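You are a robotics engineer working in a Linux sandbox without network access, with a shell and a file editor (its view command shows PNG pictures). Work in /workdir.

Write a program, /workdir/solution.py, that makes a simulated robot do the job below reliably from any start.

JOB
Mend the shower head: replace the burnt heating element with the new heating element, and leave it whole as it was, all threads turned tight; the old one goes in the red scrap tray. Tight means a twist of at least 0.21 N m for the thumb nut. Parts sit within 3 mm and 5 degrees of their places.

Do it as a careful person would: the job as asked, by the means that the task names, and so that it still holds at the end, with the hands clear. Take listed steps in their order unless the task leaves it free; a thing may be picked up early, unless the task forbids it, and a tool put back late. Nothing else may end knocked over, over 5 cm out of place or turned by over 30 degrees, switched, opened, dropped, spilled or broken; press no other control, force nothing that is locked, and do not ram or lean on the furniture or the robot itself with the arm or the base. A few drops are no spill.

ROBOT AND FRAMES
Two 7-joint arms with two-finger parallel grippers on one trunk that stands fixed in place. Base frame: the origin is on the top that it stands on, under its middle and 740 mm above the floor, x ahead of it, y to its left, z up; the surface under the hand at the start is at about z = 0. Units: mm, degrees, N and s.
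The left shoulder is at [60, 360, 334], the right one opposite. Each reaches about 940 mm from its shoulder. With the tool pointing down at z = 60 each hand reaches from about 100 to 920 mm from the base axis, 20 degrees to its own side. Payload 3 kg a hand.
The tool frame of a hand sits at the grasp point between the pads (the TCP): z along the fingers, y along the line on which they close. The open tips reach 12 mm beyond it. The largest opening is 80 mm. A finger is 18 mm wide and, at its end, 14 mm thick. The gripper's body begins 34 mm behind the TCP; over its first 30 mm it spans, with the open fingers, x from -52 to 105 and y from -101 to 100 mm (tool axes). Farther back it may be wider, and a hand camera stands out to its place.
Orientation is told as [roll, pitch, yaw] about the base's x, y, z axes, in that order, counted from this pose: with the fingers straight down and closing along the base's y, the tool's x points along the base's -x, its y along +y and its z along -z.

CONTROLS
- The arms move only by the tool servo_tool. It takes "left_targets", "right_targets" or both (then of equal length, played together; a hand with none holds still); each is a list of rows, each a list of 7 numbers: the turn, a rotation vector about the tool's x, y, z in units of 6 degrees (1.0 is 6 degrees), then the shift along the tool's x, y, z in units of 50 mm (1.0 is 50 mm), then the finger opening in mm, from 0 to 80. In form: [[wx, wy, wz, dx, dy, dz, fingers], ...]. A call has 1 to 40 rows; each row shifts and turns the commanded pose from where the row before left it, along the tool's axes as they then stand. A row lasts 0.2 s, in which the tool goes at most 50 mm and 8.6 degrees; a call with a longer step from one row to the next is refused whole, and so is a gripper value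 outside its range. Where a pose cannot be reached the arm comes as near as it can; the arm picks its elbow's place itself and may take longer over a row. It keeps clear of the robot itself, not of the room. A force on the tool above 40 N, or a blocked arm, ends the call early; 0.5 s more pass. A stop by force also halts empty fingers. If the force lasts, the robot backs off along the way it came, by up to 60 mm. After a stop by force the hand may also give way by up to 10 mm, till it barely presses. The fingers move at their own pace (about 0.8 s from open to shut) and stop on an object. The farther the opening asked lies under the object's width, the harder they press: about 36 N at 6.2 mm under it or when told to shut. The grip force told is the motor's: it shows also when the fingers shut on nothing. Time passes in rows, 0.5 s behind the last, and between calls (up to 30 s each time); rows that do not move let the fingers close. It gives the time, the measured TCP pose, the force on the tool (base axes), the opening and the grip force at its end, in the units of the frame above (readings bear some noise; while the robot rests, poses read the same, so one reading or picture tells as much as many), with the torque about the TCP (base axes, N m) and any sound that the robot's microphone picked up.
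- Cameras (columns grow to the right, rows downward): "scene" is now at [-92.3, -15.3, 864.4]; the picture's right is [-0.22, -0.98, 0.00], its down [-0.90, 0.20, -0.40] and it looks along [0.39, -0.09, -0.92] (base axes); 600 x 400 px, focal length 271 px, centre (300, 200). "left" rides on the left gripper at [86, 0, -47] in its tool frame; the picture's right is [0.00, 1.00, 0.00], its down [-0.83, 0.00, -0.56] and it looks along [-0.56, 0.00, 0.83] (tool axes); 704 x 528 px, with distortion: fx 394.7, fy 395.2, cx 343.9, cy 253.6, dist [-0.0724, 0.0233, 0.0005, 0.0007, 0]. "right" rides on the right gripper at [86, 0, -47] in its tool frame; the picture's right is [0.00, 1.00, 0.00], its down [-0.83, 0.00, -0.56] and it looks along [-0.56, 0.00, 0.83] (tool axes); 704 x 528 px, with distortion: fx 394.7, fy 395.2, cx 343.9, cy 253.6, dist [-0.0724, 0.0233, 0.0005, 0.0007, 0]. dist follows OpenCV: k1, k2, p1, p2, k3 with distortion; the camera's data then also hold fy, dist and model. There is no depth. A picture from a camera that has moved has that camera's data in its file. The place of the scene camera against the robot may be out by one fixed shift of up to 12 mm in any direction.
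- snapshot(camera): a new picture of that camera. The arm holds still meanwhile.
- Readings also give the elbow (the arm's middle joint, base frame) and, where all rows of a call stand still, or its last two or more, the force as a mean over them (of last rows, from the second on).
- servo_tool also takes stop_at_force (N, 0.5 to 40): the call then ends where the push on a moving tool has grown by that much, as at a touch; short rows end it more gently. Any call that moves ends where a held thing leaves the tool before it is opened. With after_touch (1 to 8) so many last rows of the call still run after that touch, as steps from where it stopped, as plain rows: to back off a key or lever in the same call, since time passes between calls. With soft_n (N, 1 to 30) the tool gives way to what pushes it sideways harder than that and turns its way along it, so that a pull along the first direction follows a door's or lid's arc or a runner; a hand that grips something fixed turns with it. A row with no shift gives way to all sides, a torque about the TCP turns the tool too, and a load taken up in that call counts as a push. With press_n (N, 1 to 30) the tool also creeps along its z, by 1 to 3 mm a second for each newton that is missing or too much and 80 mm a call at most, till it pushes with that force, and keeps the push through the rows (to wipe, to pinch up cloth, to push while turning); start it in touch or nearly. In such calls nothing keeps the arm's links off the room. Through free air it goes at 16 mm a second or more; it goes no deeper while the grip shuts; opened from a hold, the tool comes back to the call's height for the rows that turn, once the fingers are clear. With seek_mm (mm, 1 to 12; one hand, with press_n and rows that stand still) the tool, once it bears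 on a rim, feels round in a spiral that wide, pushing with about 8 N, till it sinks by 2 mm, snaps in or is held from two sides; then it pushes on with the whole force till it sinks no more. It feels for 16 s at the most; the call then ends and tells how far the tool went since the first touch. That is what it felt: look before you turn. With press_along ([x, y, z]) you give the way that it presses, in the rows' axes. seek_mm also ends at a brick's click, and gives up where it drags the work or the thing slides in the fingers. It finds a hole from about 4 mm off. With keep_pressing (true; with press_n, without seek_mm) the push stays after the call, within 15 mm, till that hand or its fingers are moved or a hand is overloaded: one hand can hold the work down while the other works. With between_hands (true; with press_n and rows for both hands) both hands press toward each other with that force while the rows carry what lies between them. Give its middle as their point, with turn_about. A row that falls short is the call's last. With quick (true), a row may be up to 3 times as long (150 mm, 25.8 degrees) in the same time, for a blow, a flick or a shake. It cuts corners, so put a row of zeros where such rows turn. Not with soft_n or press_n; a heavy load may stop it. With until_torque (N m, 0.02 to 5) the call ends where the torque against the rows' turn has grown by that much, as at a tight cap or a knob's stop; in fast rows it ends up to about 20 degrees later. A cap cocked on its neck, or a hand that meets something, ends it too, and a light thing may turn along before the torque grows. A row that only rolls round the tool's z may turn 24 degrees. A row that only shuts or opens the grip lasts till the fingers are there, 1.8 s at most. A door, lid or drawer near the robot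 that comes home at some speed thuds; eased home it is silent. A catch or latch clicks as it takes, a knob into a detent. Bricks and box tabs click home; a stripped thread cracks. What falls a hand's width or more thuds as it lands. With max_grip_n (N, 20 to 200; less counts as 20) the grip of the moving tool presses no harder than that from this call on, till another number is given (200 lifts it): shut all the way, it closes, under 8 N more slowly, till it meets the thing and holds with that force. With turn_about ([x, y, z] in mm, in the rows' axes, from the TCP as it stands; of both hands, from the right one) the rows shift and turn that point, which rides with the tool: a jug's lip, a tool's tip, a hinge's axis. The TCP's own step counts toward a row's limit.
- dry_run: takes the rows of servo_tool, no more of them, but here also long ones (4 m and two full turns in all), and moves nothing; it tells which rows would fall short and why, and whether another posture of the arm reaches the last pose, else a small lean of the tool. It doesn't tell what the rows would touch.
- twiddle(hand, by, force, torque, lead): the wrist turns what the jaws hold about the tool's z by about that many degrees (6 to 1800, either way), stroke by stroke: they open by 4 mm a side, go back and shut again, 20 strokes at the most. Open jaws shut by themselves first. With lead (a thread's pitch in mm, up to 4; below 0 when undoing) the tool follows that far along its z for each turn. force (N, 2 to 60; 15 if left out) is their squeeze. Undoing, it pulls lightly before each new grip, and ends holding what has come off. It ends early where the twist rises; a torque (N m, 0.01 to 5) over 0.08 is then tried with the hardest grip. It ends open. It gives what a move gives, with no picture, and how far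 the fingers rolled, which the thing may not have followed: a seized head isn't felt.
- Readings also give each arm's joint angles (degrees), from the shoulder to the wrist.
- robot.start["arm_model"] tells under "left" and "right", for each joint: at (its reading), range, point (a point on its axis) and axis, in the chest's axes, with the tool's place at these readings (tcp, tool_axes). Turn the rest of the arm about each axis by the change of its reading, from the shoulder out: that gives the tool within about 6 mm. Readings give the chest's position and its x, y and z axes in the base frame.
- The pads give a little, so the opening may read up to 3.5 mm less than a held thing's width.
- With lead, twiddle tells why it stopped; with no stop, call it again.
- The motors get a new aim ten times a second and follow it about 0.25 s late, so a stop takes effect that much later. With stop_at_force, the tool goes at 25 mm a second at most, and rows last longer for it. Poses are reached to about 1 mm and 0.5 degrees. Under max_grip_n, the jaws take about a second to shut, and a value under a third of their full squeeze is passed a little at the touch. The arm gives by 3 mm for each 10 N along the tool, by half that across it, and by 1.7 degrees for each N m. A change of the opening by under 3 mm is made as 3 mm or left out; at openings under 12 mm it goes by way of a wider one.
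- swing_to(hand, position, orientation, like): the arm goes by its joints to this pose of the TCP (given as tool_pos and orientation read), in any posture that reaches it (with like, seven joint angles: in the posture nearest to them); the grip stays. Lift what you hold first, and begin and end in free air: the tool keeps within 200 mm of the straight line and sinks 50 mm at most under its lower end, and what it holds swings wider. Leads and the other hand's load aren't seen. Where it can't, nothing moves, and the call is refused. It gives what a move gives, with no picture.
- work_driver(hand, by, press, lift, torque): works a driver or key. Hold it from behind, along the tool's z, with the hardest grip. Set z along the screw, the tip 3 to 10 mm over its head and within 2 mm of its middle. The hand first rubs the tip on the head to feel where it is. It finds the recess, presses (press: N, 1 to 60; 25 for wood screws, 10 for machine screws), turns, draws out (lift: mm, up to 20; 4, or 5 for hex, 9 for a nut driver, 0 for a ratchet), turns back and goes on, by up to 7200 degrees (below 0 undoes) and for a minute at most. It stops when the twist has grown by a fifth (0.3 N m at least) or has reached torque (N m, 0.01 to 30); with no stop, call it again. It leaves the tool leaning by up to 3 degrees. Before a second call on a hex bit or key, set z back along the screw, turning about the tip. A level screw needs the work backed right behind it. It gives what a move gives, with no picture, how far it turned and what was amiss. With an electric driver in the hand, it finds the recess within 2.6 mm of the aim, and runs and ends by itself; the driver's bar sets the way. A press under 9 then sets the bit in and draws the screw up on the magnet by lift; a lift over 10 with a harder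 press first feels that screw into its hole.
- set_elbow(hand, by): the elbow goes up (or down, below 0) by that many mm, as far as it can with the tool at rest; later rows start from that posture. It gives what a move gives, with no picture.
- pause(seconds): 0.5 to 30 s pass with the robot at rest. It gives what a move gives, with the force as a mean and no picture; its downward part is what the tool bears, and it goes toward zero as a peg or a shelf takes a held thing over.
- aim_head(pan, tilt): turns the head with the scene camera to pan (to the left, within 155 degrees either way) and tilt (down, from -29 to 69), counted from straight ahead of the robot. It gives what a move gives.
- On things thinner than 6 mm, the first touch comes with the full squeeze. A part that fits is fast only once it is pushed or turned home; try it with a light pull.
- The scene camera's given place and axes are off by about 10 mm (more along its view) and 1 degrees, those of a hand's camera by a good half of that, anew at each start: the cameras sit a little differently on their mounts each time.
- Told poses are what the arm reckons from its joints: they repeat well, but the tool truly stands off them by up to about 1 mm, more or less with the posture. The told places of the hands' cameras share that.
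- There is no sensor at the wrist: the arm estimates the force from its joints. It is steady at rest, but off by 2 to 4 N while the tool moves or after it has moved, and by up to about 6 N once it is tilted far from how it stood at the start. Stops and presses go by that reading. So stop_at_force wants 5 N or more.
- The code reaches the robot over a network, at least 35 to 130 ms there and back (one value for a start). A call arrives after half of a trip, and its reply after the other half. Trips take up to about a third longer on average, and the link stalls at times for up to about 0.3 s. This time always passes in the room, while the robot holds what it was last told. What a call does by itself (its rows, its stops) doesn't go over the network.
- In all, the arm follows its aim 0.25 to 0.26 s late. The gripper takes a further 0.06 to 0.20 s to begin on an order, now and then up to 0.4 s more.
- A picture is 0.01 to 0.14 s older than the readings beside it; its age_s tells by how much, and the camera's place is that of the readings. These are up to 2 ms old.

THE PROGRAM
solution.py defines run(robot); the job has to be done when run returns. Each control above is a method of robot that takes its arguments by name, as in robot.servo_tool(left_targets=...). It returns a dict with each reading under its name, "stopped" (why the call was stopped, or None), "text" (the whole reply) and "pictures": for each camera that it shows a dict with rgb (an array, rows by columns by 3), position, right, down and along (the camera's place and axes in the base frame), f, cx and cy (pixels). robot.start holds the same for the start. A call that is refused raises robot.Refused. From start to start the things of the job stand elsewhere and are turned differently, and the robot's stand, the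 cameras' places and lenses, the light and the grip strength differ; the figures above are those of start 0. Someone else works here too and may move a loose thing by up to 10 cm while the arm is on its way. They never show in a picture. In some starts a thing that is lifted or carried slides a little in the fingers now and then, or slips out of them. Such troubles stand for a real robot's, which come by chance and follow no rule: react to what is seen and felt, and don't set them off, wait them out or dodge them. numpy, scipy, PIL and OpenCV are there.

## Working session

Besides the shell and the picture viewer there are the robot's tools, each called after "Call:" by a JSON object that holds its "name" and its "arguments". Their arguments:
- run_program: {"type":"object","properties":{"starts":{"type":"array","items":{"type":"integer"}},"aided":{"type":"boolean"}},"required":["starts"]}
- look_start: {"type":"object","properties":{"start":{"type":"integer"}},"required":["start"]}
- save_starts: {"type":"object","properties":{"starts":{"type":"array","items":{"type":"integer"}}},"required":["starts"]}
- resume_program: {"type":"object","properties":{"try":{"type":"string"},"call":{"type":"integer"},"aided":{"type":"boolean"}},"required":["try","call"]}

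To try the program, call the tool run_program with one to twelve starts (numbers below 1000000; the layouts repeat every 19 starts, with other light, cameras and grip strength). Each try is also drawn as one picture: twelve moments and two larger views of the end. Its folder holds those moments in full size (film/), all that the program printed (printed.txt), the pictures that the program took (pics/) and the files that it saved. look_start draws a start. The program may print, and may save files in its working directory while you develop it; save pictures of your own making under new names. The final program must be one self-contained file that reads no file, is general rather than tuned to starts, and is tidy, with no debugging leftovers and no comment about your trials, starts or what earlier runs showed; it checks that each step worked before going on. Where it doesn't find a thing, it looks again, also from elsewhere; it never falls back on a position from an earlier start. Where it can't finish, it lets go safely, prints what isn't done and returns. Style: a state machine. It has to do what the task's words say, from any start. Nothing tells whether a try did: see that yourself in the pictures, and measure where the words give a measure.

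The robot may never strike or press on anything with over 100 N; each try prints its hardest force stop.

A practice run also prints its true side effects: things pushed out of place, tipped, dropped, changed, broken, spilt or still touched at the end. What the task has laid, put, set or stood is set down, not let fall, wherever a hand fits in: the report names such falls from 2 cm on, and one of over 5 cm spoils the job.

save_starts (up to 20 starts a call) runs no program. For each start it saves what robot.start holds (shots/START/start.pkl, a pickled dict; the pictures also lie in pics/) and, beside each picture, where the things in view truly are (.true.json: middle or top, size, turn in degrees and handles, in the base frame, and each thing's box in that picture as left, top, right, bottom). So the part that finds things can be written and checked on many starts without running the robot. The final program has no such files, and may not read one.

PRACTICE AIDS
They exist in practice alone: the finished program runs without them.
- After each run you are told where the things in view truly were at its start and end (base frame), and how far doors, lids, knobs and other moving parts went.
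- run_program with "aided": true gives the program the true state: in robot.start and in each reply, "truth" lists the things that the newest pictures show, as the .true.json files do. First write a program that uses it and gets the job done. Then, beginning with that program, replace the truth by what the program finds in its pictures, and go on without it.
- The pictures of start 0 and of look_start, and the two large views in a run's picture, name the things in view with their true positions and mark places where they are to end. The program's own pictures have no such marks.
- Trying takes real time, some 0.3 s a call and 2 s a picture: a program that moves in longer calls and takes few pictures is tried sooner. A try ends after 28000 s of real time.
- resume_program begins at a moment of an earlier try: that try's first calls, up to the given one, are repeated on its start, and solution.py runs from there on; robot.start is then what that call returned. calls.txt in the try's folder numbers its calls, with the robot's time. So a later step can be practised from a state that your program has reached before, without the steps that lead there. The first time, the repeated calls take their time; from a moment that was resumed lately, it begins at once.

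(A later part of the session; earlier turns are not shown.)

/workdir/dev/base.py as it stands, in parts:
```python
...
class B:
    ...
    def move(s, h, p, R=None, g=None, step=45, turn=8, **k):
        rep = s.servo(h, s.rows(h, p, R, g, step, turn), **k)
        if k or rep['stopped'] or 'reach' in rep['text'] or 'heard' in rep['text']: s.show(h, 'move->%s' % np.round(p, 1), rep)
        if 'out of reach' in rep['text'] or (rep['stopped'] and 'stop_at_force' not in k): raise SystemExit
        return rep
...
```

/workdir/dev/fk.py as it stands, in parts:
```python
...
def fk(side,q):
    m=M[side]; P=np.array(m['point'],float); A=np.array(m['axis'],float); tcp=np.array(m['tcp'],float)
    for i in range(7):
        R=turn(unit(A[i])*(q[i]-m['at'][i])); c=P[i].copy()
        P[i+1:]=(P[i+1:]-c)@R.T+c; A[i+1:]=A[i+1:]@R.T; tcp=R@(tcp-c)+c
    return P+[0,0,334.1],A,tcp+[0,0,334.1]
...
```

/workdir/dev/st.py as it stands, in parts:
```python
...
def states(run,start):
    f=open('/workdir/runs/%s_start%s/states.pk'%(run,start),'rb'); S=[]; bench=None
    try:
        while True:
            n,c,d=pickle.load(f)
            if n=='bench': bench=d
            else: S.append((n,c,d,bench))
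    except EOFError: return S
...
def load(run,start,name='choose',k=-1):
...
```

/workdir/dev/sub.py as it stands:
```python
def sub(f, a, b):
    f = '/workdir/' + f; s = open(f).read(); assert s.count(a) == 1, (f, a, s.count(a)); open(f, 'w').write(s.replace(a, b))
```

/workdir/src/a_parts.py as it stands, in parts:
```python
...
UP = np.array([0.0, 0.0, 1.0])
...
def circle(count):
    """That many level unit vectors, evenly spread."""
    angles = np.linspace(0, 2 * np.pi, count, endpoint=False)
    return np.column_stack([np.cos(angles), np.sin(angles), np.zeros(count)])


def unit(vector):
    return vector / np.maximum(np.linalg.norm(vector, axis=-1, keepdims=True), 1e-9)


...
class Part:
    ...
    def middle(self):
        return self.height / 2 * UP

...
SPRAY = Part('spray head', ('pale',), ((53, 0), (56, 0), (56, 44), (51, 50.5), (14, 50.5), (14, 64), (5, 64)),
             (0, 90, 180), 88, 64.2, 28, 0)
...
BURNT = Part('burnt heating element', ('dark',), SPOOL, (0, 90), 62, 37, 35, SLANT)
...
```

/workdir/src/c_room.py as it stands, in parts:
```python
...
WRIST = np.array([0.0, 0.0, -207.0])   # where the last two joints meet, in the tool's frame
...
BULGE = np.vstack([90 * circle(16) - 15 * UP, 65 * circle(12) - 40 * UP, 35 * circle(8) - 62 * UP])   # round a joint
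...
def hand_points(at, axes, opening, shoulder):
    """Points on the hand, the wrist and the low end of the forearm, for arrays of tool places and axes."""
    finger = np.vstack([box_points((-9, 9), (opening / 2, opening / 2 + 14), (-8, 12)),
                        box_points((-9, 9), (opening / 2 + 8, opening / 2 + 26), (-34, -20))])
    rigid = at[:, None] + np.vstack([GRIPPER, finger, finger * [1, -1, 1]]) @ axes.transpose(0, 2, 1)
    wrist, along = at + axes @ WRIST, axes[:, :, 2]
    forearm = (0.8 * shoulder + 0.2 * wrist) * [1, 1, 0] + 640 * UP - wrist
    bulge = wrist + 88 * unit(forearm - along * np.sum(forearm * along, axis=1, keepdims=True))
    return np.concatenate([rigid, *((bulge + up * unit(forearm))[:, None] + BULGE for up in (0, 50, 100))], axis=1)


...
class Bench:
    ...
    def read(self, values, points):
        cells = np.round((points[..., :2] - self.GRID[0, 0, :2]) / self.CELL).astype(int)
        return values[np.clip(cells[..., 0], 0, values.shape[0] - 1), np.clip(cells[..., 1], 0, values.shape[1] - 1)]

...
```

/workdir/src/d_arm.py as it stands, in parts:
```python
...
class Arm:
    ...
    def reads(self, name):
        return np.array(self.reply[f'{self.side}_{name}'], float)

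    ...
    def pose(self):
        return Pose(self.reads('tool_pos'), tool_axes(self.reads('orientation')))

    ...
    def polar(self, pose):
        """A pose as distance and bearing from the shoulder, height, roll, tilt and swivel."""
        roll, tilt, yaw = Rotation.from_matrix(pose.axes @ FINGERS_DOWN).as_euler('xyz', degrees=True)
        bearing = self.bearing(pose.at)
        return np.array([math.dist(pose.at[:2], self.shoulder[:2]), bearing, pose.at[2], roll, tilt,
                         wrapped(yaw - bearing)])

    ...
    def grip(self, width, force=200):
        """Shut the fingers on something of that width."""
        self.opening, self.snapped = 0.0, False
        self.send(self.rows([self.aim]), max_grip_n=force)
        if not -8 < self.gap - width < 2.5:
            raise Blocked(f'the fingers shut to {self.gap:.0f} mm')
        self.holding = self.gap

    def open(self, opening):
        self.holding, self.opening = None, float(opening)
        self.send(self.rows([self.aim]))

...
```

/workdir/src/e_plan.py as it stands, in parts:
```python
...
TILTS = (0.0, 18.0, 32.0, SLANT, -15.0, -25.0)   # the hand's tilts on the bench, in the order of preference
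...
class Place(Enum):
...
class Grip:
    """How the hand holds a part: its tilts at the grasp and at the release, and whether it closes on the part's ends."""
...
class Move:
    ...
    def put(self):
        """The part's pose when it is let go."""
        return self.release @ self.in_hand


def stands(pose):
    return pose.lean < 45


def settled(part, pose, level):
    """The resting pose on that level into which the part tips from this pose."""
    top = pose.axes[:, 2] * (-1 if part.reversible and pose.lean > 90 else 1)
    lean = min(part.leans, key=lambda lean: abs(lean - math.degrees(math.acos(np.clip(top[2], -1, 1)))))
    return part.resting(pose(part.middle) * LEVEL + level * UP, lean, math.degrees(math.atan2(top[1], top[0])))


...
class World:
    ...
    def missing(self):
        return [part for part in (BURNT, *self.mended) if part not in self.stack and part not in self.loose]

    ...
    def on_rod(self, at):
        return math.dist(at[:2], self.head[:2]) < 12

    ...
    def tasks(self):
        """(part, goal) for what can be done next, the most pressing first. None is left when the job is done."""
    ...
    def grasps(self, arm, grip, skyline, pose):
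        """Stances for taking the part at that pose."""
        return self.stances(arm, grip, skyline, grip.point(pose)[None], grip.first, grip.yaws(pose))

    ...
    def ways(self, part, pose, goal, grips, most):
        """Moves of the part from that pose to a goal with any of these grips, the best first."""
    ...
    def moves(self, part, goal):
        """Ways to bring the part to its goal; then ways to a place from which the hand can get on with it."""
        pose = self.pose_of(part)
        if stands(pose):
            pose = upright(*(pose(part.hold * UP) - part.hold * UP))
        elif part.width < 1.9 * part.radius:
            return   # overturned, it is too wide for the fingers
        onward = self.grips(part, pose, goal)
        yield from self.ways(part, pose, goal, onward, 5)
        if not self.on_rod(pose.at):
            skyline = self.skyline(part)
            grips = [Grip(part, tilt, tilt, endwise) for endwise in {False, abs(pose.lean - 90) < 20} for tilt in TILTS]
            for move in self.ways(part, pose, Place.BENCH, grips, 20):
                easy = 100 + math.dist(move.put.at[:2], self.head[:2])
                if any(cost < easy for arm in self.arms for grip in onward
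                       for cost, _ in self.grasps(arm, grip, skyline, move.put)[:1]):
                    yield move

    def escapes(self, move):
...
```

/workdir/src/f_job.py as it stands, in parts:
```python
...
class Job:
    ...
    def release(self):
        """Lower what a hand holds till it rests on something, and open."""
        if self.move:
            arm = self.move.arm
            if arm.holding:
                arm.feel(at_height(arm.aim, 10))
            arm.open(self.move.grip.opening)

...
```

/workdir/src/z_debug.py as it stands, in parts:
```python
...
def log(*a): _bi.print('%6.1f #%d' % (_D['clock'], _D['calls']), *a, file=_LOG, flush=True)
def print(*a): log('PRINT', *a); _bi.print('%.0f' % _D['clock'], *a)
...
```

```bash
cd /workdir; cat > /tmp/a.py <<'E'
exec(open('/workdir/dev/st.py').read())
M=pickle.load(open('/workdir/shots/15/start.pkl','rb'))['arm_model']
exec(open('/workdir/dev/fk.py').read().split('\n',2)[2].split("if __name__")[0])
for c in (521,527,533):
    S=[i for i,s in enumerate([s for s in states('058',15) if s[1]==c])]
    job=load('058',15,c,0); arm=job.arms[0]; w=job.world
    q=arm.reads('joint angles'); P,A,tcp=fk('left',q)
    print(c,'head',w.head,'stack',[p.name for p in w.stack],'loose',{p.name[:6]:x.at.round() for p,x in w.loose.items()})
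    print(q, arm.reads('elbow')); print(P[3:], tcp)
    pts=hand_points(arm.pose.at[None],arm.pose.axes[None],48,arm.shoulder)[0]
    B=pts[-3*len(BULGE):]
    print('bulge centre',B[:16].mean(0)+15*UP,'lowest',B[:,2].min(),'max x',pts[:,0].max())
    for y in range(-100,161,40): print(y,[int(w.bench.read(w.bench.furniture,np.array([x,y,0.]))) for x in range(340,560,20)])
E
python /tmp/a.py; python - <<'E'
import json,glob
for f in glob.glob('/workdir/shots/15/pics/*scene*.true.json'):
    d=json.load(open(f)); 
    for t in (d if isinstance(d,list) else d.get('things')): print({k:v for k,v in t.items() if k in('name','centre','size','turn','top','middle')})
E
```

```text
521 head [ 269.08 -108.93    0.  ] stack ['new heating element', 'heating chamber', 'seal ring', 'filter screen', 'spray head'] loose {'end ca': array([ 230., -280.,   -0.]), 'burnt ': array([ 314., -400.,    4.])}
[102.3  47.1 -49.8 133.3  34.5  75.4 -28.4] [ 64.1  84.7 509.9]
[[ 64.58  84.92 510.23]
 [315.57  31.58 212.89]
 [315.57  31.58 212.89]
 [324.35  83.43  84.79]] [271.72 138.59  20.09]
bulge centre [341.19  65.55 220.8 ] lowest 158.80013840473123 max x 463.0818436202858
-100 [78, 78, 78, 78, 78, 0, 23, 52, 81, 110, 139]
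-60 [0, 0, 0, 0, 0, 0, 17, 46, 75, 104, 133]
-20 [0, 0, 0, 0, 0, 0, 17, 46, 75, 104, 133]
20 [0, 0, 0, 0, 0, 0, 11, 40, 69, 98, 127]
60 [0, 0, 0, 0, 0, 0, 11, 40, 69, 98, 127]
100 [0, 0, 0, 0, 0, 0, 128, 150, 172, 194, 216]
140 [0, 0, 0, 0, 0, 0, 0, 0, 0, 0, 0]
527 head [ 269.08 -108.93    0.  ] stack ['new heating element', 'heating chamber', 'seal ring', 'filter screen', 'spray head'] loose {'end ca': array([ 230., -280.,   -0.]), 'burnt ': array([ 314., -400.,    4.])}
[104.5  45.2 -48.1 135.2  40.5  76.7 -22.9] [ 54.   89.9 518. ]
[[ 53.63  89.89 517.71]
 [290.04  25.94 210.66]
 [290.04  25.94 210.66]
 [289.18  71.24  79.81]] [230.27 120.09  15.44]
bulge centre [314.3   61.95 215.4 ] lowest 153.40441065462903 max x 436.1898733802302
-100 [78, 78, 78, 78, 78, 0, 23, 52, 81, 110, 139]
-60 [0, 0, 0, 0, 0, 0, 17, 46, 75, 104, 133]
-20 [0, 0, 0, 0, 0, 0, 17, 46, 75, 104, 133]
20 [0, 0, 0, 0, 0, 0, 11, 40, 69, 98, 127]
60 [0, 0, 0, 0, 0, 0, 11, 40, 69, 98, 127]
100 [0, 0, 0, 0, 0, 0, 128, 150, 172, 194, 216]
140 [0, 0, 0, 0, 0, 0, 0, 0, 0, 0, 0]
533 head [ 269.08 -108.93    0.  ] stack ['new heating element', 'heating chamber', 'seal ring', 'filter screen', 'spray head'] loose {'end ca': array([ 230., -280.,   -0.]), 'burnt ': array([ 314., -400.,    4.])}
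[101.3  43.7 -48.5 137.7  55.2  80.6 -13. ] [ 70.   95.  525.3]
[[ 70.12  94.98 524.83]
 [305.62  52.92 213.34]
 [305.62  52.92 213.34]
 [284.58  79.41  79.06]] [210.44  99.68  15.1 ]
bulge centre [318.44  96.21 212.01] lowest 150.0056745507519 max x 450.9938209514718
-100 [78, 78, 78, 78, 78, 0, 23, 52, 81, 110, 139]
-60 [0, 0, 0, 0, 0, 0, 17, 46, 75, 104, 133]
-20 [0, 0, 0, 0, 0, 0, 17, 46, 75, 104, 133]
20 [0, 0, 0, 0, 0, 0, 11, 40, 69, 98, 127]
60 [0, 0, 0, 0, 0, 0, 11, 40, 69, 98, 127]
100 [0, 0, 0, 0, 0, 0, 128, 150, 172, 194, 216]
140 [0, 0, 0, 0, 0, 0, 0, 0, 0, 0, 0]
{'name': 'heating element', 'centre': [137.0, 157.0, 21.0], 'size': [35.0, 35.0, 42.0]}
{'name': 'spray head', 'centre': [270.0, -110.0, 120.0], 'size': [112.0, 112.0, 64.0]}
{'name': 'thumb nut', 'centre': [270.0, -110.0, 158.0], 'size': [32.0, 32.0, 12.0]}
{'name': 'end cap', 'centre': [270.0, -110.0, 175.0], 'size': [20.0, 20.0, 18.0]}
{'name': 'scrap', 'top': [320.0, -410.0, 4.0], 'size': [114.0, 94.0]}
{'name': 'shower leaflet', 'centre': [549.0, -91.0, 133.0], 'size': [420.0, 193.0, 265.0]}
{'name': 'red scrap tray', 'centre': [320.0, -410.0, 14.0], 'size': [120.0, 100.0, 28.0]}
```

View /workdir/runs/058_start15/film/08_1016s.png

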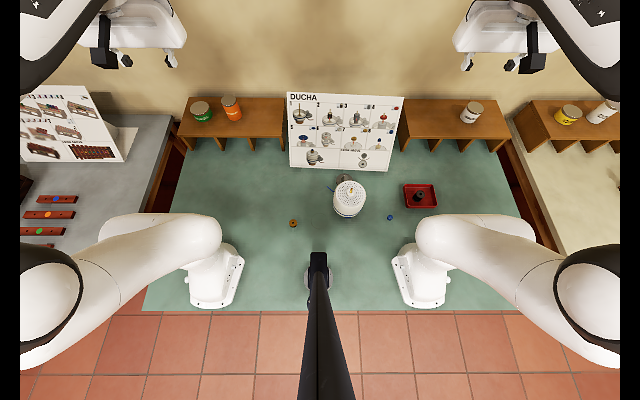

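```bash
cd /workdir; cat > /tmp/a.py <<'E'
exec(open('/workdir/dev/st.py').read())
M=pickle.load(open('/workdir/shots/15/start.pkl','rb'))['arm_model']
exec(open('/workdir/dev/fk.py').read().split('\n',2)[2].split("if __name__")[0])
R=[]
for d in sorted(glob.glob('/workdir/runs/05[6-8]_*')+glob.glob('/workdir/runs/043_*')):
    run,start=os.path.basename(d).split('_start')
    if not os.path.exists(d+'/states.pk'): continue
    S=states(run,start)
    for name in ('let_go','carry'):
      for k in range(sum(s[0]==name for s in S)):
        try: job=load(run,start,name,k)
        except Exception as e: continue
        arm=job.move.arm; w=job.world
        q=arm.reads('joint angles'); P,A,tcp=fk(arm.side,q)
        at,ax=arm.pose.at,arm.pose.axes; wrist=at+ax@WRIST; al=ax[:,2]
        fo=(0.8*arm.shoulder+0.2*wrist)*[1,1,0]+640*UP-wrist; b=wrist+88*unit(fo-al*(fo@al))
        side=unit(np.cross(fo,al)); tside=unit(np.cross(P[3]-P[4],al)); 
        tside=A[5]*np.sign(A[5]@tside)
        end=P[4]+85*tside; est=b+85*side
        R.append((np.linalg.norm(b-P[4]),np.linalg.norm(end-est),end[2],math.dist(end[:2],w.head[:2]),end[2]-w.bench.read(w.bench.furniture,end+[45,0,0]),P[3][2],arm.polar(arm.pose)[4],arm.polar(arm.pose)[5],int(run),int(start),k,job.move.grip.first!=job.move.grip.last,A[5]@tside))
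R=np.array(R); print(len(R)); np.set_printoptions(precision=0)
for m in (R[:,11]==0,R[:,11]==1):
    print(m.sum()); print(np.percentile(R[m][:,:6],[0,1,10,50,90,99,100],axis=0))
print(R[np.argsort(np.hypot(np.maximum(R[:,2]-178,0),R[:,3]))[:12]])
print(R[np.argsort(R[:,4])[:8]])
E
python /tmp/a.py
```

```text
Traceback (most recent call last):
  File "/tmp/a.py", line 20, in <module>
    R.append((np.linalg.norm(b-P[4]),np.linalg.norm(end-est),end[2],math.dist(end[:2],w.head[:2]),end[2]-w.bench.read(w.bench.furniture,end+[45,0,0]),P[3][2],arm.polar(arm.pose)[4],arm.polar(arm.pose)[5],int(run),int(start),k,job.move.grip.first!=job.move.grip.last,A[5]@tside))
                                                                                                                                                                                                                                  ^^^^^^^^^^^^^
AttributeError: 'Move' object has no attribute 'grip'. Did you mean: 'grasp'?
```

```bash
cd /workdir; sed -i 's/job.move.grip.first!=job.move.grip.last/hasattr(job.move,"grip") and job.move.grip.first!=job.move.grip.last/' /tmp/a.py; python /tmp/a.py
```

```text
604
488
[[  0.   0. 161.  24.  -4. 412.]
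 [  1.   1. 178.  60.  91. 430.]
 [  3.   5. 221. 105. 220. 481.]
 [ 15.  21. 267. 143. 264. 590.]
 [ 38.  53. 387. 324. 387. 647.]
 [ 70.  97. 411. 546. 411. 657.]
 [ 92. 127. 444. 591. 444. 658.]]
116
[[  0.   1.  92.  62.  72. 359.]
 [  0.   1. 113.  68.  77. 365.]
 [  2.   3. 169. 100. 163. 420.]
 [ 25.  35. 221. 192. 221. 505.]
 [ 50.  75. 251. 269. 251. 592.]
 [ 69. 168. 264. 309. 264. 605.]
 [ 95. 199. 268. 340. 268. 617.]]
[[  28.   39.  220.   30.  220.  563.    0.  -85.   43.   28.   10.    0.   -1.]
 [  44.   61.  185.   62.  185.  518.   50.   15.   58.   15.   20.    1.   -1.]
 [   9.   12.  156.   68.  156.  503.   50. -100.   57.    8.    9.    1.   -1.]
 [  18.   25.  243.   24.  165.  547.    0.  -95.   58.    1.    6.    0.   -1.]
 [  69.   96.  228.   49.  228.  522.    0. -133.   58.   15.   17.    0.   -1.]
 [  43.   60.  182.   71.  182.  510.   50.    0.   58.   15.   19.    1.   -1.]
 [  15.   21.  229.   56.  151.  501.   -0. -118.   58.    1.    8.    0.   -1.]
 [   3.    5.  228.   56.  150.  571.    0. -105.   56.    8.    6.    0.   -1.]
 [   6.    8.  228.   60.  150.  573.    0.  -98.   56.    8.    9.    0.   -1.]
 [  30.   41.  166.   84.  166.  511.   50. -120.   57.   14.    5.    1.   -1.]
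 [  40.   55.  185.   84.  185.  491.  -25.   55.   58.   16.   14.    1.   -1.]
 [  16.   22.  227.   68.  227.  554.   -0.    0.   58.    1.    7.    0.   -1.]]
[[ 12.  17. 165. 207.  -4. 421.  47. -60.  43.   3.   3.   0.  -1.]
 [ 12.  17. 267. 172.  59. 531.  47. -35.  43.   7.   5.   0.  -1.]
 [ 25.  35. 200. 273.  72. 467.  50.   0.  58.  15.  11.   1.  -1.]
 [ 33.  45. 220. 252.  74. 434. -25. -20.  58.   9.   6.   1.  -1.]
 [ 19.  26. 229. 267.  82. 492.  47.  -0.  58.  15.   4.   0.  -1.]
 [ 16.  23. 212. 274.  88. 520.  47.  -0.  43.  12.   8.   0.  -1.]
 [ 16.  22. 214. 276.  89. 521.  47.   0.  43.  12.   3.   0.  -1.]
 [ 56.  78. 220. 344.  91. 536.  32.  30.  58.   9.  13.   0.  -1.]]
```

```bash
cd /workdir; grep -l "leant on" runs/*/log.txt | while read f; do echo $f; grep "leant on" $f | sed 's/hardest press.*//; s/{[^}]*}//' | cut -c1-200 | head -4; done
```

```text
runs/056_start14/log.txt
 309.5 #165     r 17  p [454.4, 196.6, 33.8] o [-0.6, 47.3, -173.9] F [-0.6, 1.1, -1.7] Tz 0.15 gap 47.9 the right forearm leant on something, up to 20 N
 311.5 #166     r 6  p [456.9, 200.7, 31.2] o [-1.0, 47.7, -174.0] F [-0.7, 0.2, 0.8] Tz 0.07 gap 47.9 the right forearm leant on something, up to 45 N / 
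 345.0 #187     r 17  p [453.4, 197.0, 36.5] o [-0.5, 47.4, -166.1] F [-2.3, -2.9, -0.1] Tz 0.16 gap 47.9 the right forearm leant on something, up to 22 N / 
 346.5 #188     r 6  p [455.8, 199.0, 35.3] o [-0.8, 47.7, -166.5] F [-0.5, -2.9, -1.1] Tz 0.27 gap 47.9 the right forearm leant on something, up to 48 N / 
runs/057_start14/log.txt
 317.2 #166     l 17  p [233.1, -213.5, 27.0] o [0.2, -25.1, -93.3] F [-0.1, 2.5, 3.1] Tz 0.01 gap 37.6 the left wrist leant on something, up to 16 N
 318.6 #167     l 6  p [231.9, -215.4, 26.6] o [0.3, -25.4, -93.5] F [-0.1, 2.4, 1.8] Tz 0.03 gap 37.6 the left wrist leant on something, up to 45 N / 
 319.4 #168     l 1  p [231.9, -215.4, 26.6] o [0.3, -25.4, -93.5] F [-0.1, 2.5, 1.8] Tz 0.02 gap 37.6 the left wrist leant on something, up to 5 N / 
 321.6 #170     l 7  p [232.3, -215.3, 225.0] o [0.3, -25.3, -93.4] F [-0.3, 2.2, 0.2] Tz -0.06 gap 37.6 the left wrist leant on something, up to 5 N / 
runs/058_start15/log.txt
 982.2 #521     l 14  p [271.3, 138.4, 19.8] o [0.1, 49.7, -46.1] F [-2.2, -1.8, -0.6] Tz -0.11 gap 29.2 the left forearm leant on something, up to 41 N / 
 984.3 #523     l 6  p [271.1, 139.0, 32.3] o [0.1, 49.7, -46.1] F [-1.8, -1.1, -3.3] Tz -0.02 gap 29.2 the left forearm leant on something, up to 5 N / 
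 991.0 #527     l 14  p [230.1, 120.1, 15.1] o [0.0, 49.9, -39.6] F [-2.9, -1.4, -2.1] Tz -0.06 gap 29.2 the left forearm leant on something, up to 26 N / 
 993.1 #529     l 6  p [230.0, 120.5, 27.2] o [0.0, 49.9, -39.7] F [-1.9, -1.6, -4.0] Tz -0.21 gap 29.2 the left forearm leant on something, up to 12 N / 
```

```bash
cd /workdir; cat > /tmp/a.py <<'E'
exec(open('/workdir/dev/st.py').read())
M=pickle.load(open('/workdir/shots/15/start.pkl','rb'))['arm_model']
exec(open('/workdir/dev/fk.py').read().split('\n',2)[2].split("if __name__")[0])
R=[]
for d in sorted(glob.glob('/workdir/runs/05[6-8]_*')+glob.glob('/workdir/runs/043_*')):
    run,start=os.path.basename(d).split('_start')
    if not os.path.exists(d+'/states.pk'): continue
    S=states(run,start); L=open(d+'/log.txt').read().split('\n')
    lean={int(l.split('#')[1].split()[0]) for l in L if 'leant on' in l}
    for name in ('let_go','carry','back_off'):
      SS=[s for s in S if s[0]==name]
      for k in range(len(SS)):
        try: job=load(run,start,name,k)
        except Exception as e: continue
        if not job.move: continue
        arm=job.move.arm; w=job.world
        q=arm.reads('joint angles'); P,A,tcp=fk(arm.side,q)
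        H=[w.head+z*UP for z in range(100,179,6)]
        if SPRAY in w.stack: H+=list(w.head+56*circle(40)+132*UP)+list(w.head+14*circle(12)+152*UP)
        else: H+=list(w.head+56*circle(40)+88*UP)
        H=np.array(H)-P[4]
        F=unit(P[3]-P[4]); Y=A[5]; X=np.cross(F,Y)
        loc=np.column_stack([H@X,H@Y,H@F])
        R.append((int(run),int(start),SS[k][1],SS[k][1] in lean,loc))
pickle.dump(R,open('/tmp/R.pk','wb'))
import matplotlib; 
E
python /tmp/a.py 2>&1 | tail -1; cat > /tmp/b.py <<'E'
import pickle,numpy as np
R=pickle.load(open('/tmp/R.pk','rb')); np.set_printoptions(suppress=True,precision=0,linewidth=200)
for y in (-100,-80,-60,-40,0,40,80):
  for f in (0,60):
    D=[(np.linalg.norm(l-[0,y,f],axis=1).min(),r,s,c,ln) for r,s,c,ln,l in R]
    print(y,f,'lean',[(s,c,int(d)) for d,r,s,c,ln in D if ln and r!=57],'free',[(r,s,c,int(d)) for d,r,s,c,ln in sorted(D) if not ln][:4])
E
python /tmp/b.py
```

```text
ModuleNotFoundError: No module named 'matplotlib'
-100 0 lean [(14, 166, 229), (14, 188, 223), (15, 521, 54), (15, 527, 59)] free [(57, 8, 265, 8), (57, 14, 295, 25), (57, 8, 250, 40), (57, 14, 126, 42)]
-100 60 lean [(14, 166, 233), (14, 188, 231), (15, 521, 95), (15, 527, 106)] free [(57, 8, 265, 35), (57, 14, 126, 49), (57, 8, 340, 56), (57, 14, 295, 59)]
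-80 0 lean [(14, 166, 209), (14, 188, 204), (15, 521, 64), (15, 527, 66)] free [(57, 8, 265, 27), (57, 14, 295, 38), (57, 8, 291, 44), (57, 14, 101, 54)]
-80 60 lean [(14, 166, 213), (14, 188, 211), (15, 521, 106), (15, 527, 114)] free [(57, 8, 265, 53), (57, 8, 340, 57), (57, 14, 126, 68), (57, 14, 295, 71)]
-60 0 lean [(14, 166, 189), (14, 188, 184), (15, 521, 77), (15, 527, 76)] free [(57, 8, 291, 47), (57, 8, 265, 47), (57, 14, 295, 53), (43, 28, 322, 60)]
-60 60 lean [(14, 166, 194), (14, 188, 192), (15, 521, 120), (15, 527, 125)] free [(57, 8, 340, 63), (57, 8, 265, 73), (57, 8, 291, 74), (57, 14, 101, 81)]
-40 0 lean [(14, 166, 169), (14, 188, 164), (15, 521, 93), (15, 527, 88)] free [(57, 8, 291, 53), (57, 8, 265, 67), (57, 8, 661, 69), (57, 14, 295, 70)]
-40 60 lean [(14, 166, 175), (14, 188, 174), (15, 521, 132), (15, 527, 135)] free [(57, 8, 340, 72), (57, 8, 291, 81), (58, 1, 719, 87), (58, 1, 1006, 87)]
0 0 lean [(14, 166, 129), (14, 188, 125), (15, 521, 127), (15, 527, 119)] free [(57, 14, 253, 64), (57, 14, 205, 71), (57, 8, 291, 73), (58, 16, 775, 79)]
0 60 lean [(14, 166, 136), (14, 188, 137), (15, 521, 160), (15, 527, 158)] free [(58, 1, 779, 91), (58, 1, 719, 91), (58, 1, 1006, 91), (58, 1, 814, 91)]
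40 0 lean [(14, 166, 89), (14, 188, 86), (15, 521, 164), (15, 527, 153)] free [(57, 14, 253, 33), (57, 14, 205, 40), (57, 8, 77, 51), (43, 33, 265, 61)]
40 60 lean [(14, 166, 100), (14, 188, 102), (15, 521, 191), (15, 527, 186)] free [(57, 14, 253, 60), (57, 14, 205, 64), (57, 8, 481, 73), (43, 33, 265, 77)]
80 0 lean [(14, 166, 50), (14, 188, 48), (15, 521, 202), (15, 527, 190)] free [(57, 14, 253, 12), (57, 14, 205, 14), (57, 8, 77, 25), (43, 33, 265, 37)]
80 60 lean [(14, 166, 67), (14, 188, 71), (15, 521, 225), (15, 527, 218)] free [(57, 14, 253, 31), (57, 14, 205, 36), (57, 14, 106, 52), (43, 20, 261, 54)]
```

```bash
cd /workdir; sed -i 's/R.append((int(run),int(start),SS\[k\]\[1\],SS\[k\]\[1\] in lean,loc))/R.append((int(run),int(start),SS[k][1],SS[k][1] in lean,loc,arm.side,q[4]))/; /matplotlib/d' /tmp/a.py; python /tmp/a.py; cat > /tmp/b.py <<'E'
import pickle,numpy as np
R=pickle.load(open('/tmp/R.pk','rb')); np.set_printoptions(suppress=True,precision=0,linewidth=200)
for side in ('left','right'):
  print(side)
  for y in (-100,-80,-40,0,40,80,100):
    D=[(np.linalg.norm(l-[0,y,0],axis=1).min(),r,s,c,ln,q) for r,s,c,ln,l,sd,q in R if sd==side]
    print(y,'lean',[(s,c,int(d),int(q)) for d,r,s,c,ln,q in D if ln and r!=57],'free',[(r,s,c,int(d),int(q)) for d,r,s,c,ln,q in sorted(D) if not ln][:4])
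E
python /tmp/b.py
```

```text
left
-100 lean [(15, 521, 54, 34), (15, 527, 59, 40)] free [(57, 14, 126, 42, 45), (58, 15, 522, 54, 34), (58, 15, 528, 59, 40), (57, 8, 661, 60, -80)]
-80 lean [(15, 521, 64, 34), (15, 527, 66, 40)] free [(57, 14, 126, 57, 45), (57, 8, 661, 59, -80), (58, 15, 522, 64, 34), (58, 15, 528, 66, 40)]
-40 lean [(15, 521, 93, 34), (15, 527, 88, 40)] free [(57, 8, 661, 69, -80), (58, 15, 528, 88, 40), (43, 3, 50, 90, -32), (57, 14, 126, 91, 45)]
0 lean [(15, 521, 127, 34), (15, 527, 119, 40)] free [(57, 14, 253, 64, 13), (57, 14, 205, 71, 24), (57, 8, 77, 83, 32), (43, 0, 126, 84, -37)]
40 lean [(15, 521, 164, 34), (15, 527, 153, 40)] free [(57, 14, 253, 33, 13), (57, 14, 205, 40, 24), (57, 8, 77, 51, 32), (43, 33, 265, 61, 49)]
80 lean [(15, 521, 202, 34), (15, 527, 190, 40)] free [(57, 14, 253, 12, 13), (57, 14, 205, 14, 24), (57, 8, 77, 25, 32), (43, 33, 265, 37, 49)]
100 lean [(15, 521, 221, 34), (15, 527, 208, 40)] free [(57, 14, 205, 7, 24), (57, 14, 253, 8, 13), (57, 8, 77, 21, 32), (43, 33, 265, 34, 49)]
right
-100 lean [(14, 166, 229, -99), (14, 188, 223, -106)] free [(57, 8, 265, 8, 46), (57, 14, 295, 25, 89), (57, 8, 250, 40, 54), (57, 8, 291, 44, -6)]
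-80 lean [(14, 166, 209, -99), (14, 188, 204, -106)] free [(57, 8, 265, 27, 46), (57, 14, 295, 38, 89), (57, 8, 291, 44, -6), (57, 14, 101, 54, 22)]
-40 lean [(14, 166, 169, -99), (14, 188, 164, -106)] free [(57, 8, 291, 53, -6), (57, 8, 265, 67, 46), (57, 14, 295, 70, 89), (43, 28, 322, 70, -25)]
0 lean [(14, 166, 129, -99), (14, 188, 125, -106)] free [(57, 8, 291, 73, -6), (58, 16, 775, 79, -35), (57, 14, 335, 85, -41), (43, 28, 119, 89, -53)]
40 lean [(14, 166, 89, -99), (14, 188, 86, -106)] free [(57, 14, 335, 73, -41), (43, 28, 119, 87, -53), (57, 8, 124, 88, -36), (56, 14, 121, 89, -43)]
80 lean [(14, 166, 50, -99), (14, 188, 48, -106)] free [(57, 8, 150, 61, -89), (57, 14, 106, 62, -59), (43, 20, 261, 64, -89), (58, 1, 532, 66, -77)]
100 lean [(14, 166, 31, -99), (14, 188, 31, -106)] free [(43, 20, 261, 46, -89), (57, 8, 150, 48, -89), (57, 14, 106, 51, -59), (58, 1, 532, 52, -77)]
```

```bash
cd /workdir; cat > /tmp/e.py <<'E'
exec(open('/workdir/dev/sub.py').read())
sub('src/c_room.py', """    bulge = wrist + 88 * unit(forearm - along * np.sum(forearm * along, axis=1, keepdims=True))
    return np.concatenate([rigid, *((bulge + up * unit(forearm))[:, None] + BULGE for up in (0, 50, 100))], axis=1)
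""", """    joint = wrist + 88 * unit(forearm - along * np.sum(forearm * along, axis=1, keepdims=True))
    housing = joint + 60 * np.sign(shoulder[1]) * unit(np.cross(forearm, along))   # it stands out on the inner side
    bulges = [housing, *(joint + up * unit(forearm) for up in (0, 50, 100))]
    return np.concatenate([rigid, *(middle[:, None] + BULGE for middle in bulges)], axis=1)
""")
sub('src/e_plan.py', """        onward = self.grips(part, pose, goal)
        yield from self.ways(part, pose, goal, onward, 5)
        if not self.on_rod(pose.at):
            skyline = self.skyline(part)
            grips = [Grip(part, tilt, tilt, endwise) for endwise in {False, abs(pose.lean - 90) < 20} for tilt in TILTS]
            for move in self.ways(part, pose, Place.BENCH, grips, 20):
                easy = 100 + math.dist(move.put.at[:2], self.head[:2])
                if any(cost < easy for arm in self.arms for grip in onward
                       for cost, _ in self.grasps(arm, grip, skyline, move.put)[:1]):
                    yield move
""", """        grips, skyline = self.grips(part, pose, goal), self.skyline(part)
        if not stands(pose) and goal is not Place.TRAY:   # a change of tilt swings the elbow, so it needs room
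            yield from (move for move in self.ways(part, pose, goal, grips, 20)
                        if math.dist(move.release(WRIST)[:2], self.head[:2]) > 230 and self.leaves_handy(move, skyline))
        yield from self.ways(part, pose, goal, grips, 5)
        if not self.on_rod(pose.at):
            grips = [Grip(part, tilt, tilt, endwise) for endwise in {False, abs(pose.lean - 90) < 20} for tilt in TILTS]
            yield from (move for move in self.ways(part, pose, Place.BENCH, grips, 20) if self.leaves_handy(move, skyline))

    def leaves_handy(self, move, skyline):
        \"\"\"Whether a hand can easily get on with the part where this move sets it down.\"\"\"
        part, pose = move.part, settled(move.part, move.put, 0)
        easy = 100 + math.dist(pose.at[:2], self.head[:2])
        grips = self.grips(part, pose, Place.TRAY if part is BURNT else Place.ROD)
        return any(cost < easy for arm in self.arms for grip in grips for cost, _ in self.grasps(arm, grip, skyline, pose)[:1])
""")
E
python /tmp/e.py; cat dev/t5.py; cat > /tmp/a.py <<'E'
exec(open('/workdir/dev/st.py').read())
import itertools
for run,start in (('058',16),('058',15),('058',1),('058',9)):
    S=[s for s in states(run,start) if s[0]=='choose']
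    for k in range(len(S)):
        job=load(run,start,'choose',k); w=job.world
        if w.missing(): continue
        T=w.tasks()
        if not T: continue
        part,goal=T[0]
        if part in w.stack or stands(w.loose[part]): continue
        w.margin=6.0; t=time.time()
        ms=list(itertools.islice(w.moves(part,goal),1))
        p=w.loose[part]
        print(start,S[k][1],part.name[:10],p(part.middle).round(),'lean %.0f'%p.lean,'head',w.head[:2].round(),'%.1fs'%(time.time()-t),[(m.arm.side,m.grip.first,m.grip.last,m.grip.endwise,m.release.at.round(),int(m.arm.polar(m.release)[5]),int(math.dist(m.release(WRIST)[:2],w.head[:2])),w.leaves_handy(m,w.skyline(part))) for m in ms])
E
python /tmp/a.py
```

```text
exec(open('dev/lib.py').read())
import json,time,types,sys
ims=[]
for k in ([int(a) for a in sys.argv[1:]] or range(19)):
    st=pickle.load(open('shots/%d/start.pkl'%k,'rb')); v=View(st['pictures']['scene']); t0=time.time()
    tr={t['name']:t for t in json.load(open('shots/%d/pics/000_scene.true.json'%k))['things']}
    rb=types.SimpleNamespace(start=st); arms=[Arm(rb,'left'),Arm(rb,'right')]
    H=np.array(tr['spray head']['centre'])*[1,1,0]
    v.camera=v.camera.shifted(H-find_head(v))
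    el=upright(*tr['heating element']['centre'][:2]); tray=find_tray(v,BENCH_MIDDLE,550)
    b=Bench(v,H,[(el.at,18),(tray.at,70)],[a.shoulder for a in arms])
    w=World(arms,b,H,tray); w.loose[ELEMENT]=el; out=[]
    im=np.dstack([np.clip(b.furniture+b.robot,0,255),np.clip(b.elbow_room*4,0,90),v.shows(['mat'],b.GRID)*40]).astype(np.uint8)[::-1,::-1].copy()
    px=lambda p:(int((800-p[1])/4),int((800-p[0])/4))
    cv2.circle(im,px(el.at),4,(0,255,255),-1); cv2.circle(im,px(tray.at),13,(0,0,255),-1)
    while (tasks:=w.tasks()) and len(out)<22:
        for part,goal in tasks:
            m=next(w.moves(part,goal),None)
            if m: break
        if not m: out.append('NONE '+tasks[0][0].name); break
        out.append('%s%s%s %d'%(m.arm.side[0].upper(),part.name.split()[-1][:2],'*'*(m.goal is not goal)+'!'*((part,goal)!=tasks[0]),m.cost))
        w.forget(part)
        if m.goal is Place.ROD: w.stack+=(part,)
        else: w.loose[part]=settled(part,m.put,0); cv2.circle(im,px(m.release.at),int(part.radius/4),(255,255,255),-1)
        t=m.grasp if part is ELEMENT else m.release
        if goal is not Place.ROD or part is ELEMENT: cv2.line(im,px(t.at),px(t(WRIST if part.tilt else [0,60,0])),(255,0,255) if m.arm.side=='left' else (255,255,0))
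    print(k,*out,round(time.time()-t0,1),sep='|')
    ims.append(im)
sheet(ims,4)
16 231 new heatin [257. 121.  17.] lean 90 head [219. -10.] 0.5s [('left', -25.0, 50.0, False, array([ 310., -140.,   26.]), -15, 311, True)]
16 314 heating ch [ 153. -193.   24.] lean 90 head [219. -10.] 0.4s [('left', -25.0, 50.0, False, array([290., 200.,  30.]), 0, 233, True)]
16 345 heating ch [350. 220.  24.] lean 90 head [219. -10.] 0.5s [('right', -25.0, 50.0, False, array([ 290., -160.,   30.]), -75, 313, True)]
16 661 thumb nut [ 389. -200.    6.] lean 180 head [219. -10.] 8.8s [('left', -25.0, 50.0, False, array([230., 220.,  19.]), -15, 143, False)]
16 681 thumb nut [232. 226.  16.] lean 90 head [219. -10.] 0.6s [('right', -25.0, 50.0, False, array([350., 120.,  15.]), 60, 273, True)]
16 705 thumb nut [289. 160.  16.] lean 90 head [219. -10.] 0.6s [('right', -25.0, 50.0, False, array([370., 140.,  15.]), 75, 268, True)]
16 800 thumb nut [228. 180.   6.] lean 180 head [219. -10.] 11.3s [('right', -25.0, 50.0, False, array([330., 100.,  19.]), 30, 290, False)]
16 820 thumb nut [330.  96.  16.] lean 90 head [219. -10.] 11.6s []
16 821 thumb nut [330.  96.  16.] lean 90 head [219. -10.] 10.8s []
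15 352 thumb nut [370. 102.   6.] lean 180 head [ 269. -109.] 1.7s [('right', 50.0, -25.0, False, array([290., 120.,  19.]), -105, 289, True)]
15 372 thumb nut [268.  59.  16.] lean 90 head [ 269. -109.] 0.5s [('left', -25.0, 50.0, False, array([270., 160.,  15.]), 60, 349, True)]
15 462 thumb nut [229.  61.   6.] lean 180 head [ 269. -109.] 0.8s [('right', -25.0, 50.0, False, array([290., 120.,  19.]), 0, 382, True)]
15 482 thumb nut [326.  38.  16.] lean 90 head [ 269. -109.] 0.8s [('right', 0.0, 0.0, False, array([270., 100.,  21.]), 0, 208, True)]
15 502 thumb nut [230.  61.  16.] lean 90 head [ 269. -109.] 0.6s [('left', -25.0, 50.0, False, array([270., 160.,  15.]), 60, 349, True)]
15 505 thumb nut [232.  61.  16.] lean 90 head [ 269. -109.] 0.6s [('left', -25.0, 50.0, False, array([270., 160.,  15.]), 60, 349, True)]
15 667 end cap [ 283. -254.   10.] lean 90 head [ 269. -109.] 0.9s [('left', 0.0, 0.0, True, array([350.,  60.,  13.]), 90, 187, True)]
15 691 end cap [349.  60.  10.] lean 90 head [ 269. -109.] 0.9s [('right', -25.0, 50.0, False, array([270.,  60.,  15.]), -15, 306, True)]
1 286 new heatin [304. 268.  17.] lean 90 head [271.  91.] 0.1s []
1 309 new heatin [304. 268.  17.] lean 90 head [271.  91.] 0.3s [('right', -25.0, 50.0, False, array([230., 320.,  26.]), 105, 301, True)]
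1 316 new heatin [280. 248.  17.] lean 90 head [271.  91.] 0.3s [('right', -25.0, 50.0, False, array([270., 340.,  26.]), 120, 263, True)]
1 345 new heatin [371. 261.  17.] lean 90 head [271.  91.] 0.2s [('left', -25.0, 50.0, False, array([290., 320.,  26.]), 0, 267, True)]
1 612 thumb nut [312. -58.   6.] lean 180 head [271.  91.] 2.8s [('left', -25.0, 50.0, False, array([330., 260.,  19.]), 60, 325, False)]
1 634 thumb nut [332. 254.  16.] lean 90 head [271.  91.] 4.7s [('left', -15.0, -15.0, True, array([390., 320.,  23.]), 135, 241, True)]
1 637 thumb nut [330. 254.  16.] lean 90 head [271.  91.] 1.4s [('left', 18.0, 18.0, False, array([390., 320.,  21.]), 15, 300, True)]
1 663 thumb nut [212. -63.  16.] lean 90 head [271.  91.] 0.7s [('left', 50.0, -25.0, False, array([370., 280.,  15.]), -119, 298, True)]
1 744 thumb nut [311. -59.   6.] lean 180 head [271.  91.] 3.4s [('left', -25.0, 50.0, False, array([330., 260.,  19.]), 60, 325, False)]
1 766 thumb nut [331. 254.  16.] lean 90 head [271.  91.] 4.7s [('right', 32.0, 32.0, True, array([330., 340.,  23.]), -120, 208, True)]
1 788 thumb nut [291. 339.  16.] lean 90 head [271.  91.] 0.4s [('left', 50.0, -25.0, False, array([370., 280.,  15.]), -119, 298, True)]
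1 932 end cap [ 306. -120.   10.] lean 90 head [271.  91.] 2.6s [('right', -25.0, 50.0, False, array([150., 180.,  15.]), 30, 295, False)]
1 968 end cap [230. 281.  10.] lean 90 head [271.  91.] 1.6s [('left', 50.0, -25.0, False, array([370., 280.,  15.]), -119, 298, True)]
9 232 new heatin [359. 342.  18.] lean 90 head [219.  40.] 0.5s [('right', -25.0, 50.0, False, array([270., 400.,  26.]), -135, 256, True)]
9 520 thumb nut [290. 221.   6.] lean 180 head [219.  40.] 6.8s [('right', -25.0, 50.0, False, array([210., 240.,  19.]), -60, 282, False)]
9 542 thumb nut [205. 238.  16.] lean 90 head [219.  40.] 0.5s [('right', -25.0, 50.0, False, array([290., 220.,  15.]), 75, 280, True)]
9 595 thumb nut [205. 238.  16.] lean 90 head [219.  40.] 0.5s [('right', -25.0, 50.0, False, array([290., 220.,  15.]), 75, 280, True)]
9 628 thumb nut [330. 360.  16.] lean 90 head [219.  40.] 0.9s [('right', 50.0, -25.0, False, array([270., 240.,  15.]), 120, 255, True)]
9 631 thumb nut [328. 360.  16.] lean 90 head [219.  40.] 0.9s [('right', 50.0, -25.0, False, array([270., 240.,  15.]), 120, 255, True)]
9 639 thumb nut [329. 360.  16.] lean 90 head [219.  40.] 0.8s [('right', 50.0, -25.0, False, array([270., 240.,  15.]), 120, 255, True)]
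9 713 thumb nut [290. 221.   6.] lean 180 head [219.  40.] 8.6s [('right', -25.0, 50.0, False, array([210., 240.,  19.]), -60, 282, False)]
9 735 thumb nut [206. 240.  16.] lean 90 head [219.  40.] 0.6s [('right', -25.0, 50.0, False, array([290., 220.,  15.]), 75, 280, True)]
9 761 thumb nut [207. 239.  16.] lean 90 head [219.  40.] 0.6s [('right', -25.0, 50.0, False, array([290., 220.,  15.]), 75, 280, True)]
9 788 thumb nut [311. 219.  16.] lean 90 head [219.  40.] 3.7s [('right', -25.0, 50.0, False, array([210., 240.,  15.]), -60, 282, False)]
9 812 thumb nut [228. 240.  16.] lean 90 head [219.  40.] 1.2s [('right', -25.0, 50.0, False, array([310., 220.,  15.]), 75, 280, True)]
9 815 thumb nut [231. 240.  16.] lean 90 head [219.  40.] 1.2s [('right', -25.0, 50.0, False, array([310., 220.,  15.]), 75, 280, True)]
9 982 end cap [ 304. -110.   10.] lean 90 head [219.  40.] 1.4s [('right', 0.0, 0.0, False, array([250., 240.,  15.]), -45, 202, True)]
9 988 end cap [ 302. -113.   10.] lean 90 head [219.  40.] 1.5s [('right', 0.0, 0.0, False, array([250., 240.,  15.]), 120, 202, True)]
9 1014 end cap [207. 240.  10.] lean 90 head [219.  40.] 0.7s [('right', -25.0, 50.0, False, array([310., 220.,  15.]), 75, 280, True)]
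9 1017 end cap [204. 241.  10.] lean 90 head [219.  40.] 0.7s [('right', -25.0, 50.0, False, array([310., 220.,  15.]), 75, 280, True)]
9 1029 end cap [207. 240.  10.] lean 90 head [219.  40.] 0.7s [('right', -25.0, 50.0, False, array([310., 220.,  15.]), 75, 280, True)]
9 1054 end cap [288. 179.   9.] lean 180 head [219.  40.] 9.2s [('right', -25.0, 50.0, False, array([210., 240.,  15.]), -60, 282, False)]
9 1078 end cap [308. -82.  10.] lean 90 head [219.  40.] 3.8s []
9 1099 end cap [329. 319.  10.] lean 90 head [219.  40.] 2.5s [('right', -25.0, 50.0, False, array([210., 240.,  15.]), -60, 282, False)]
```

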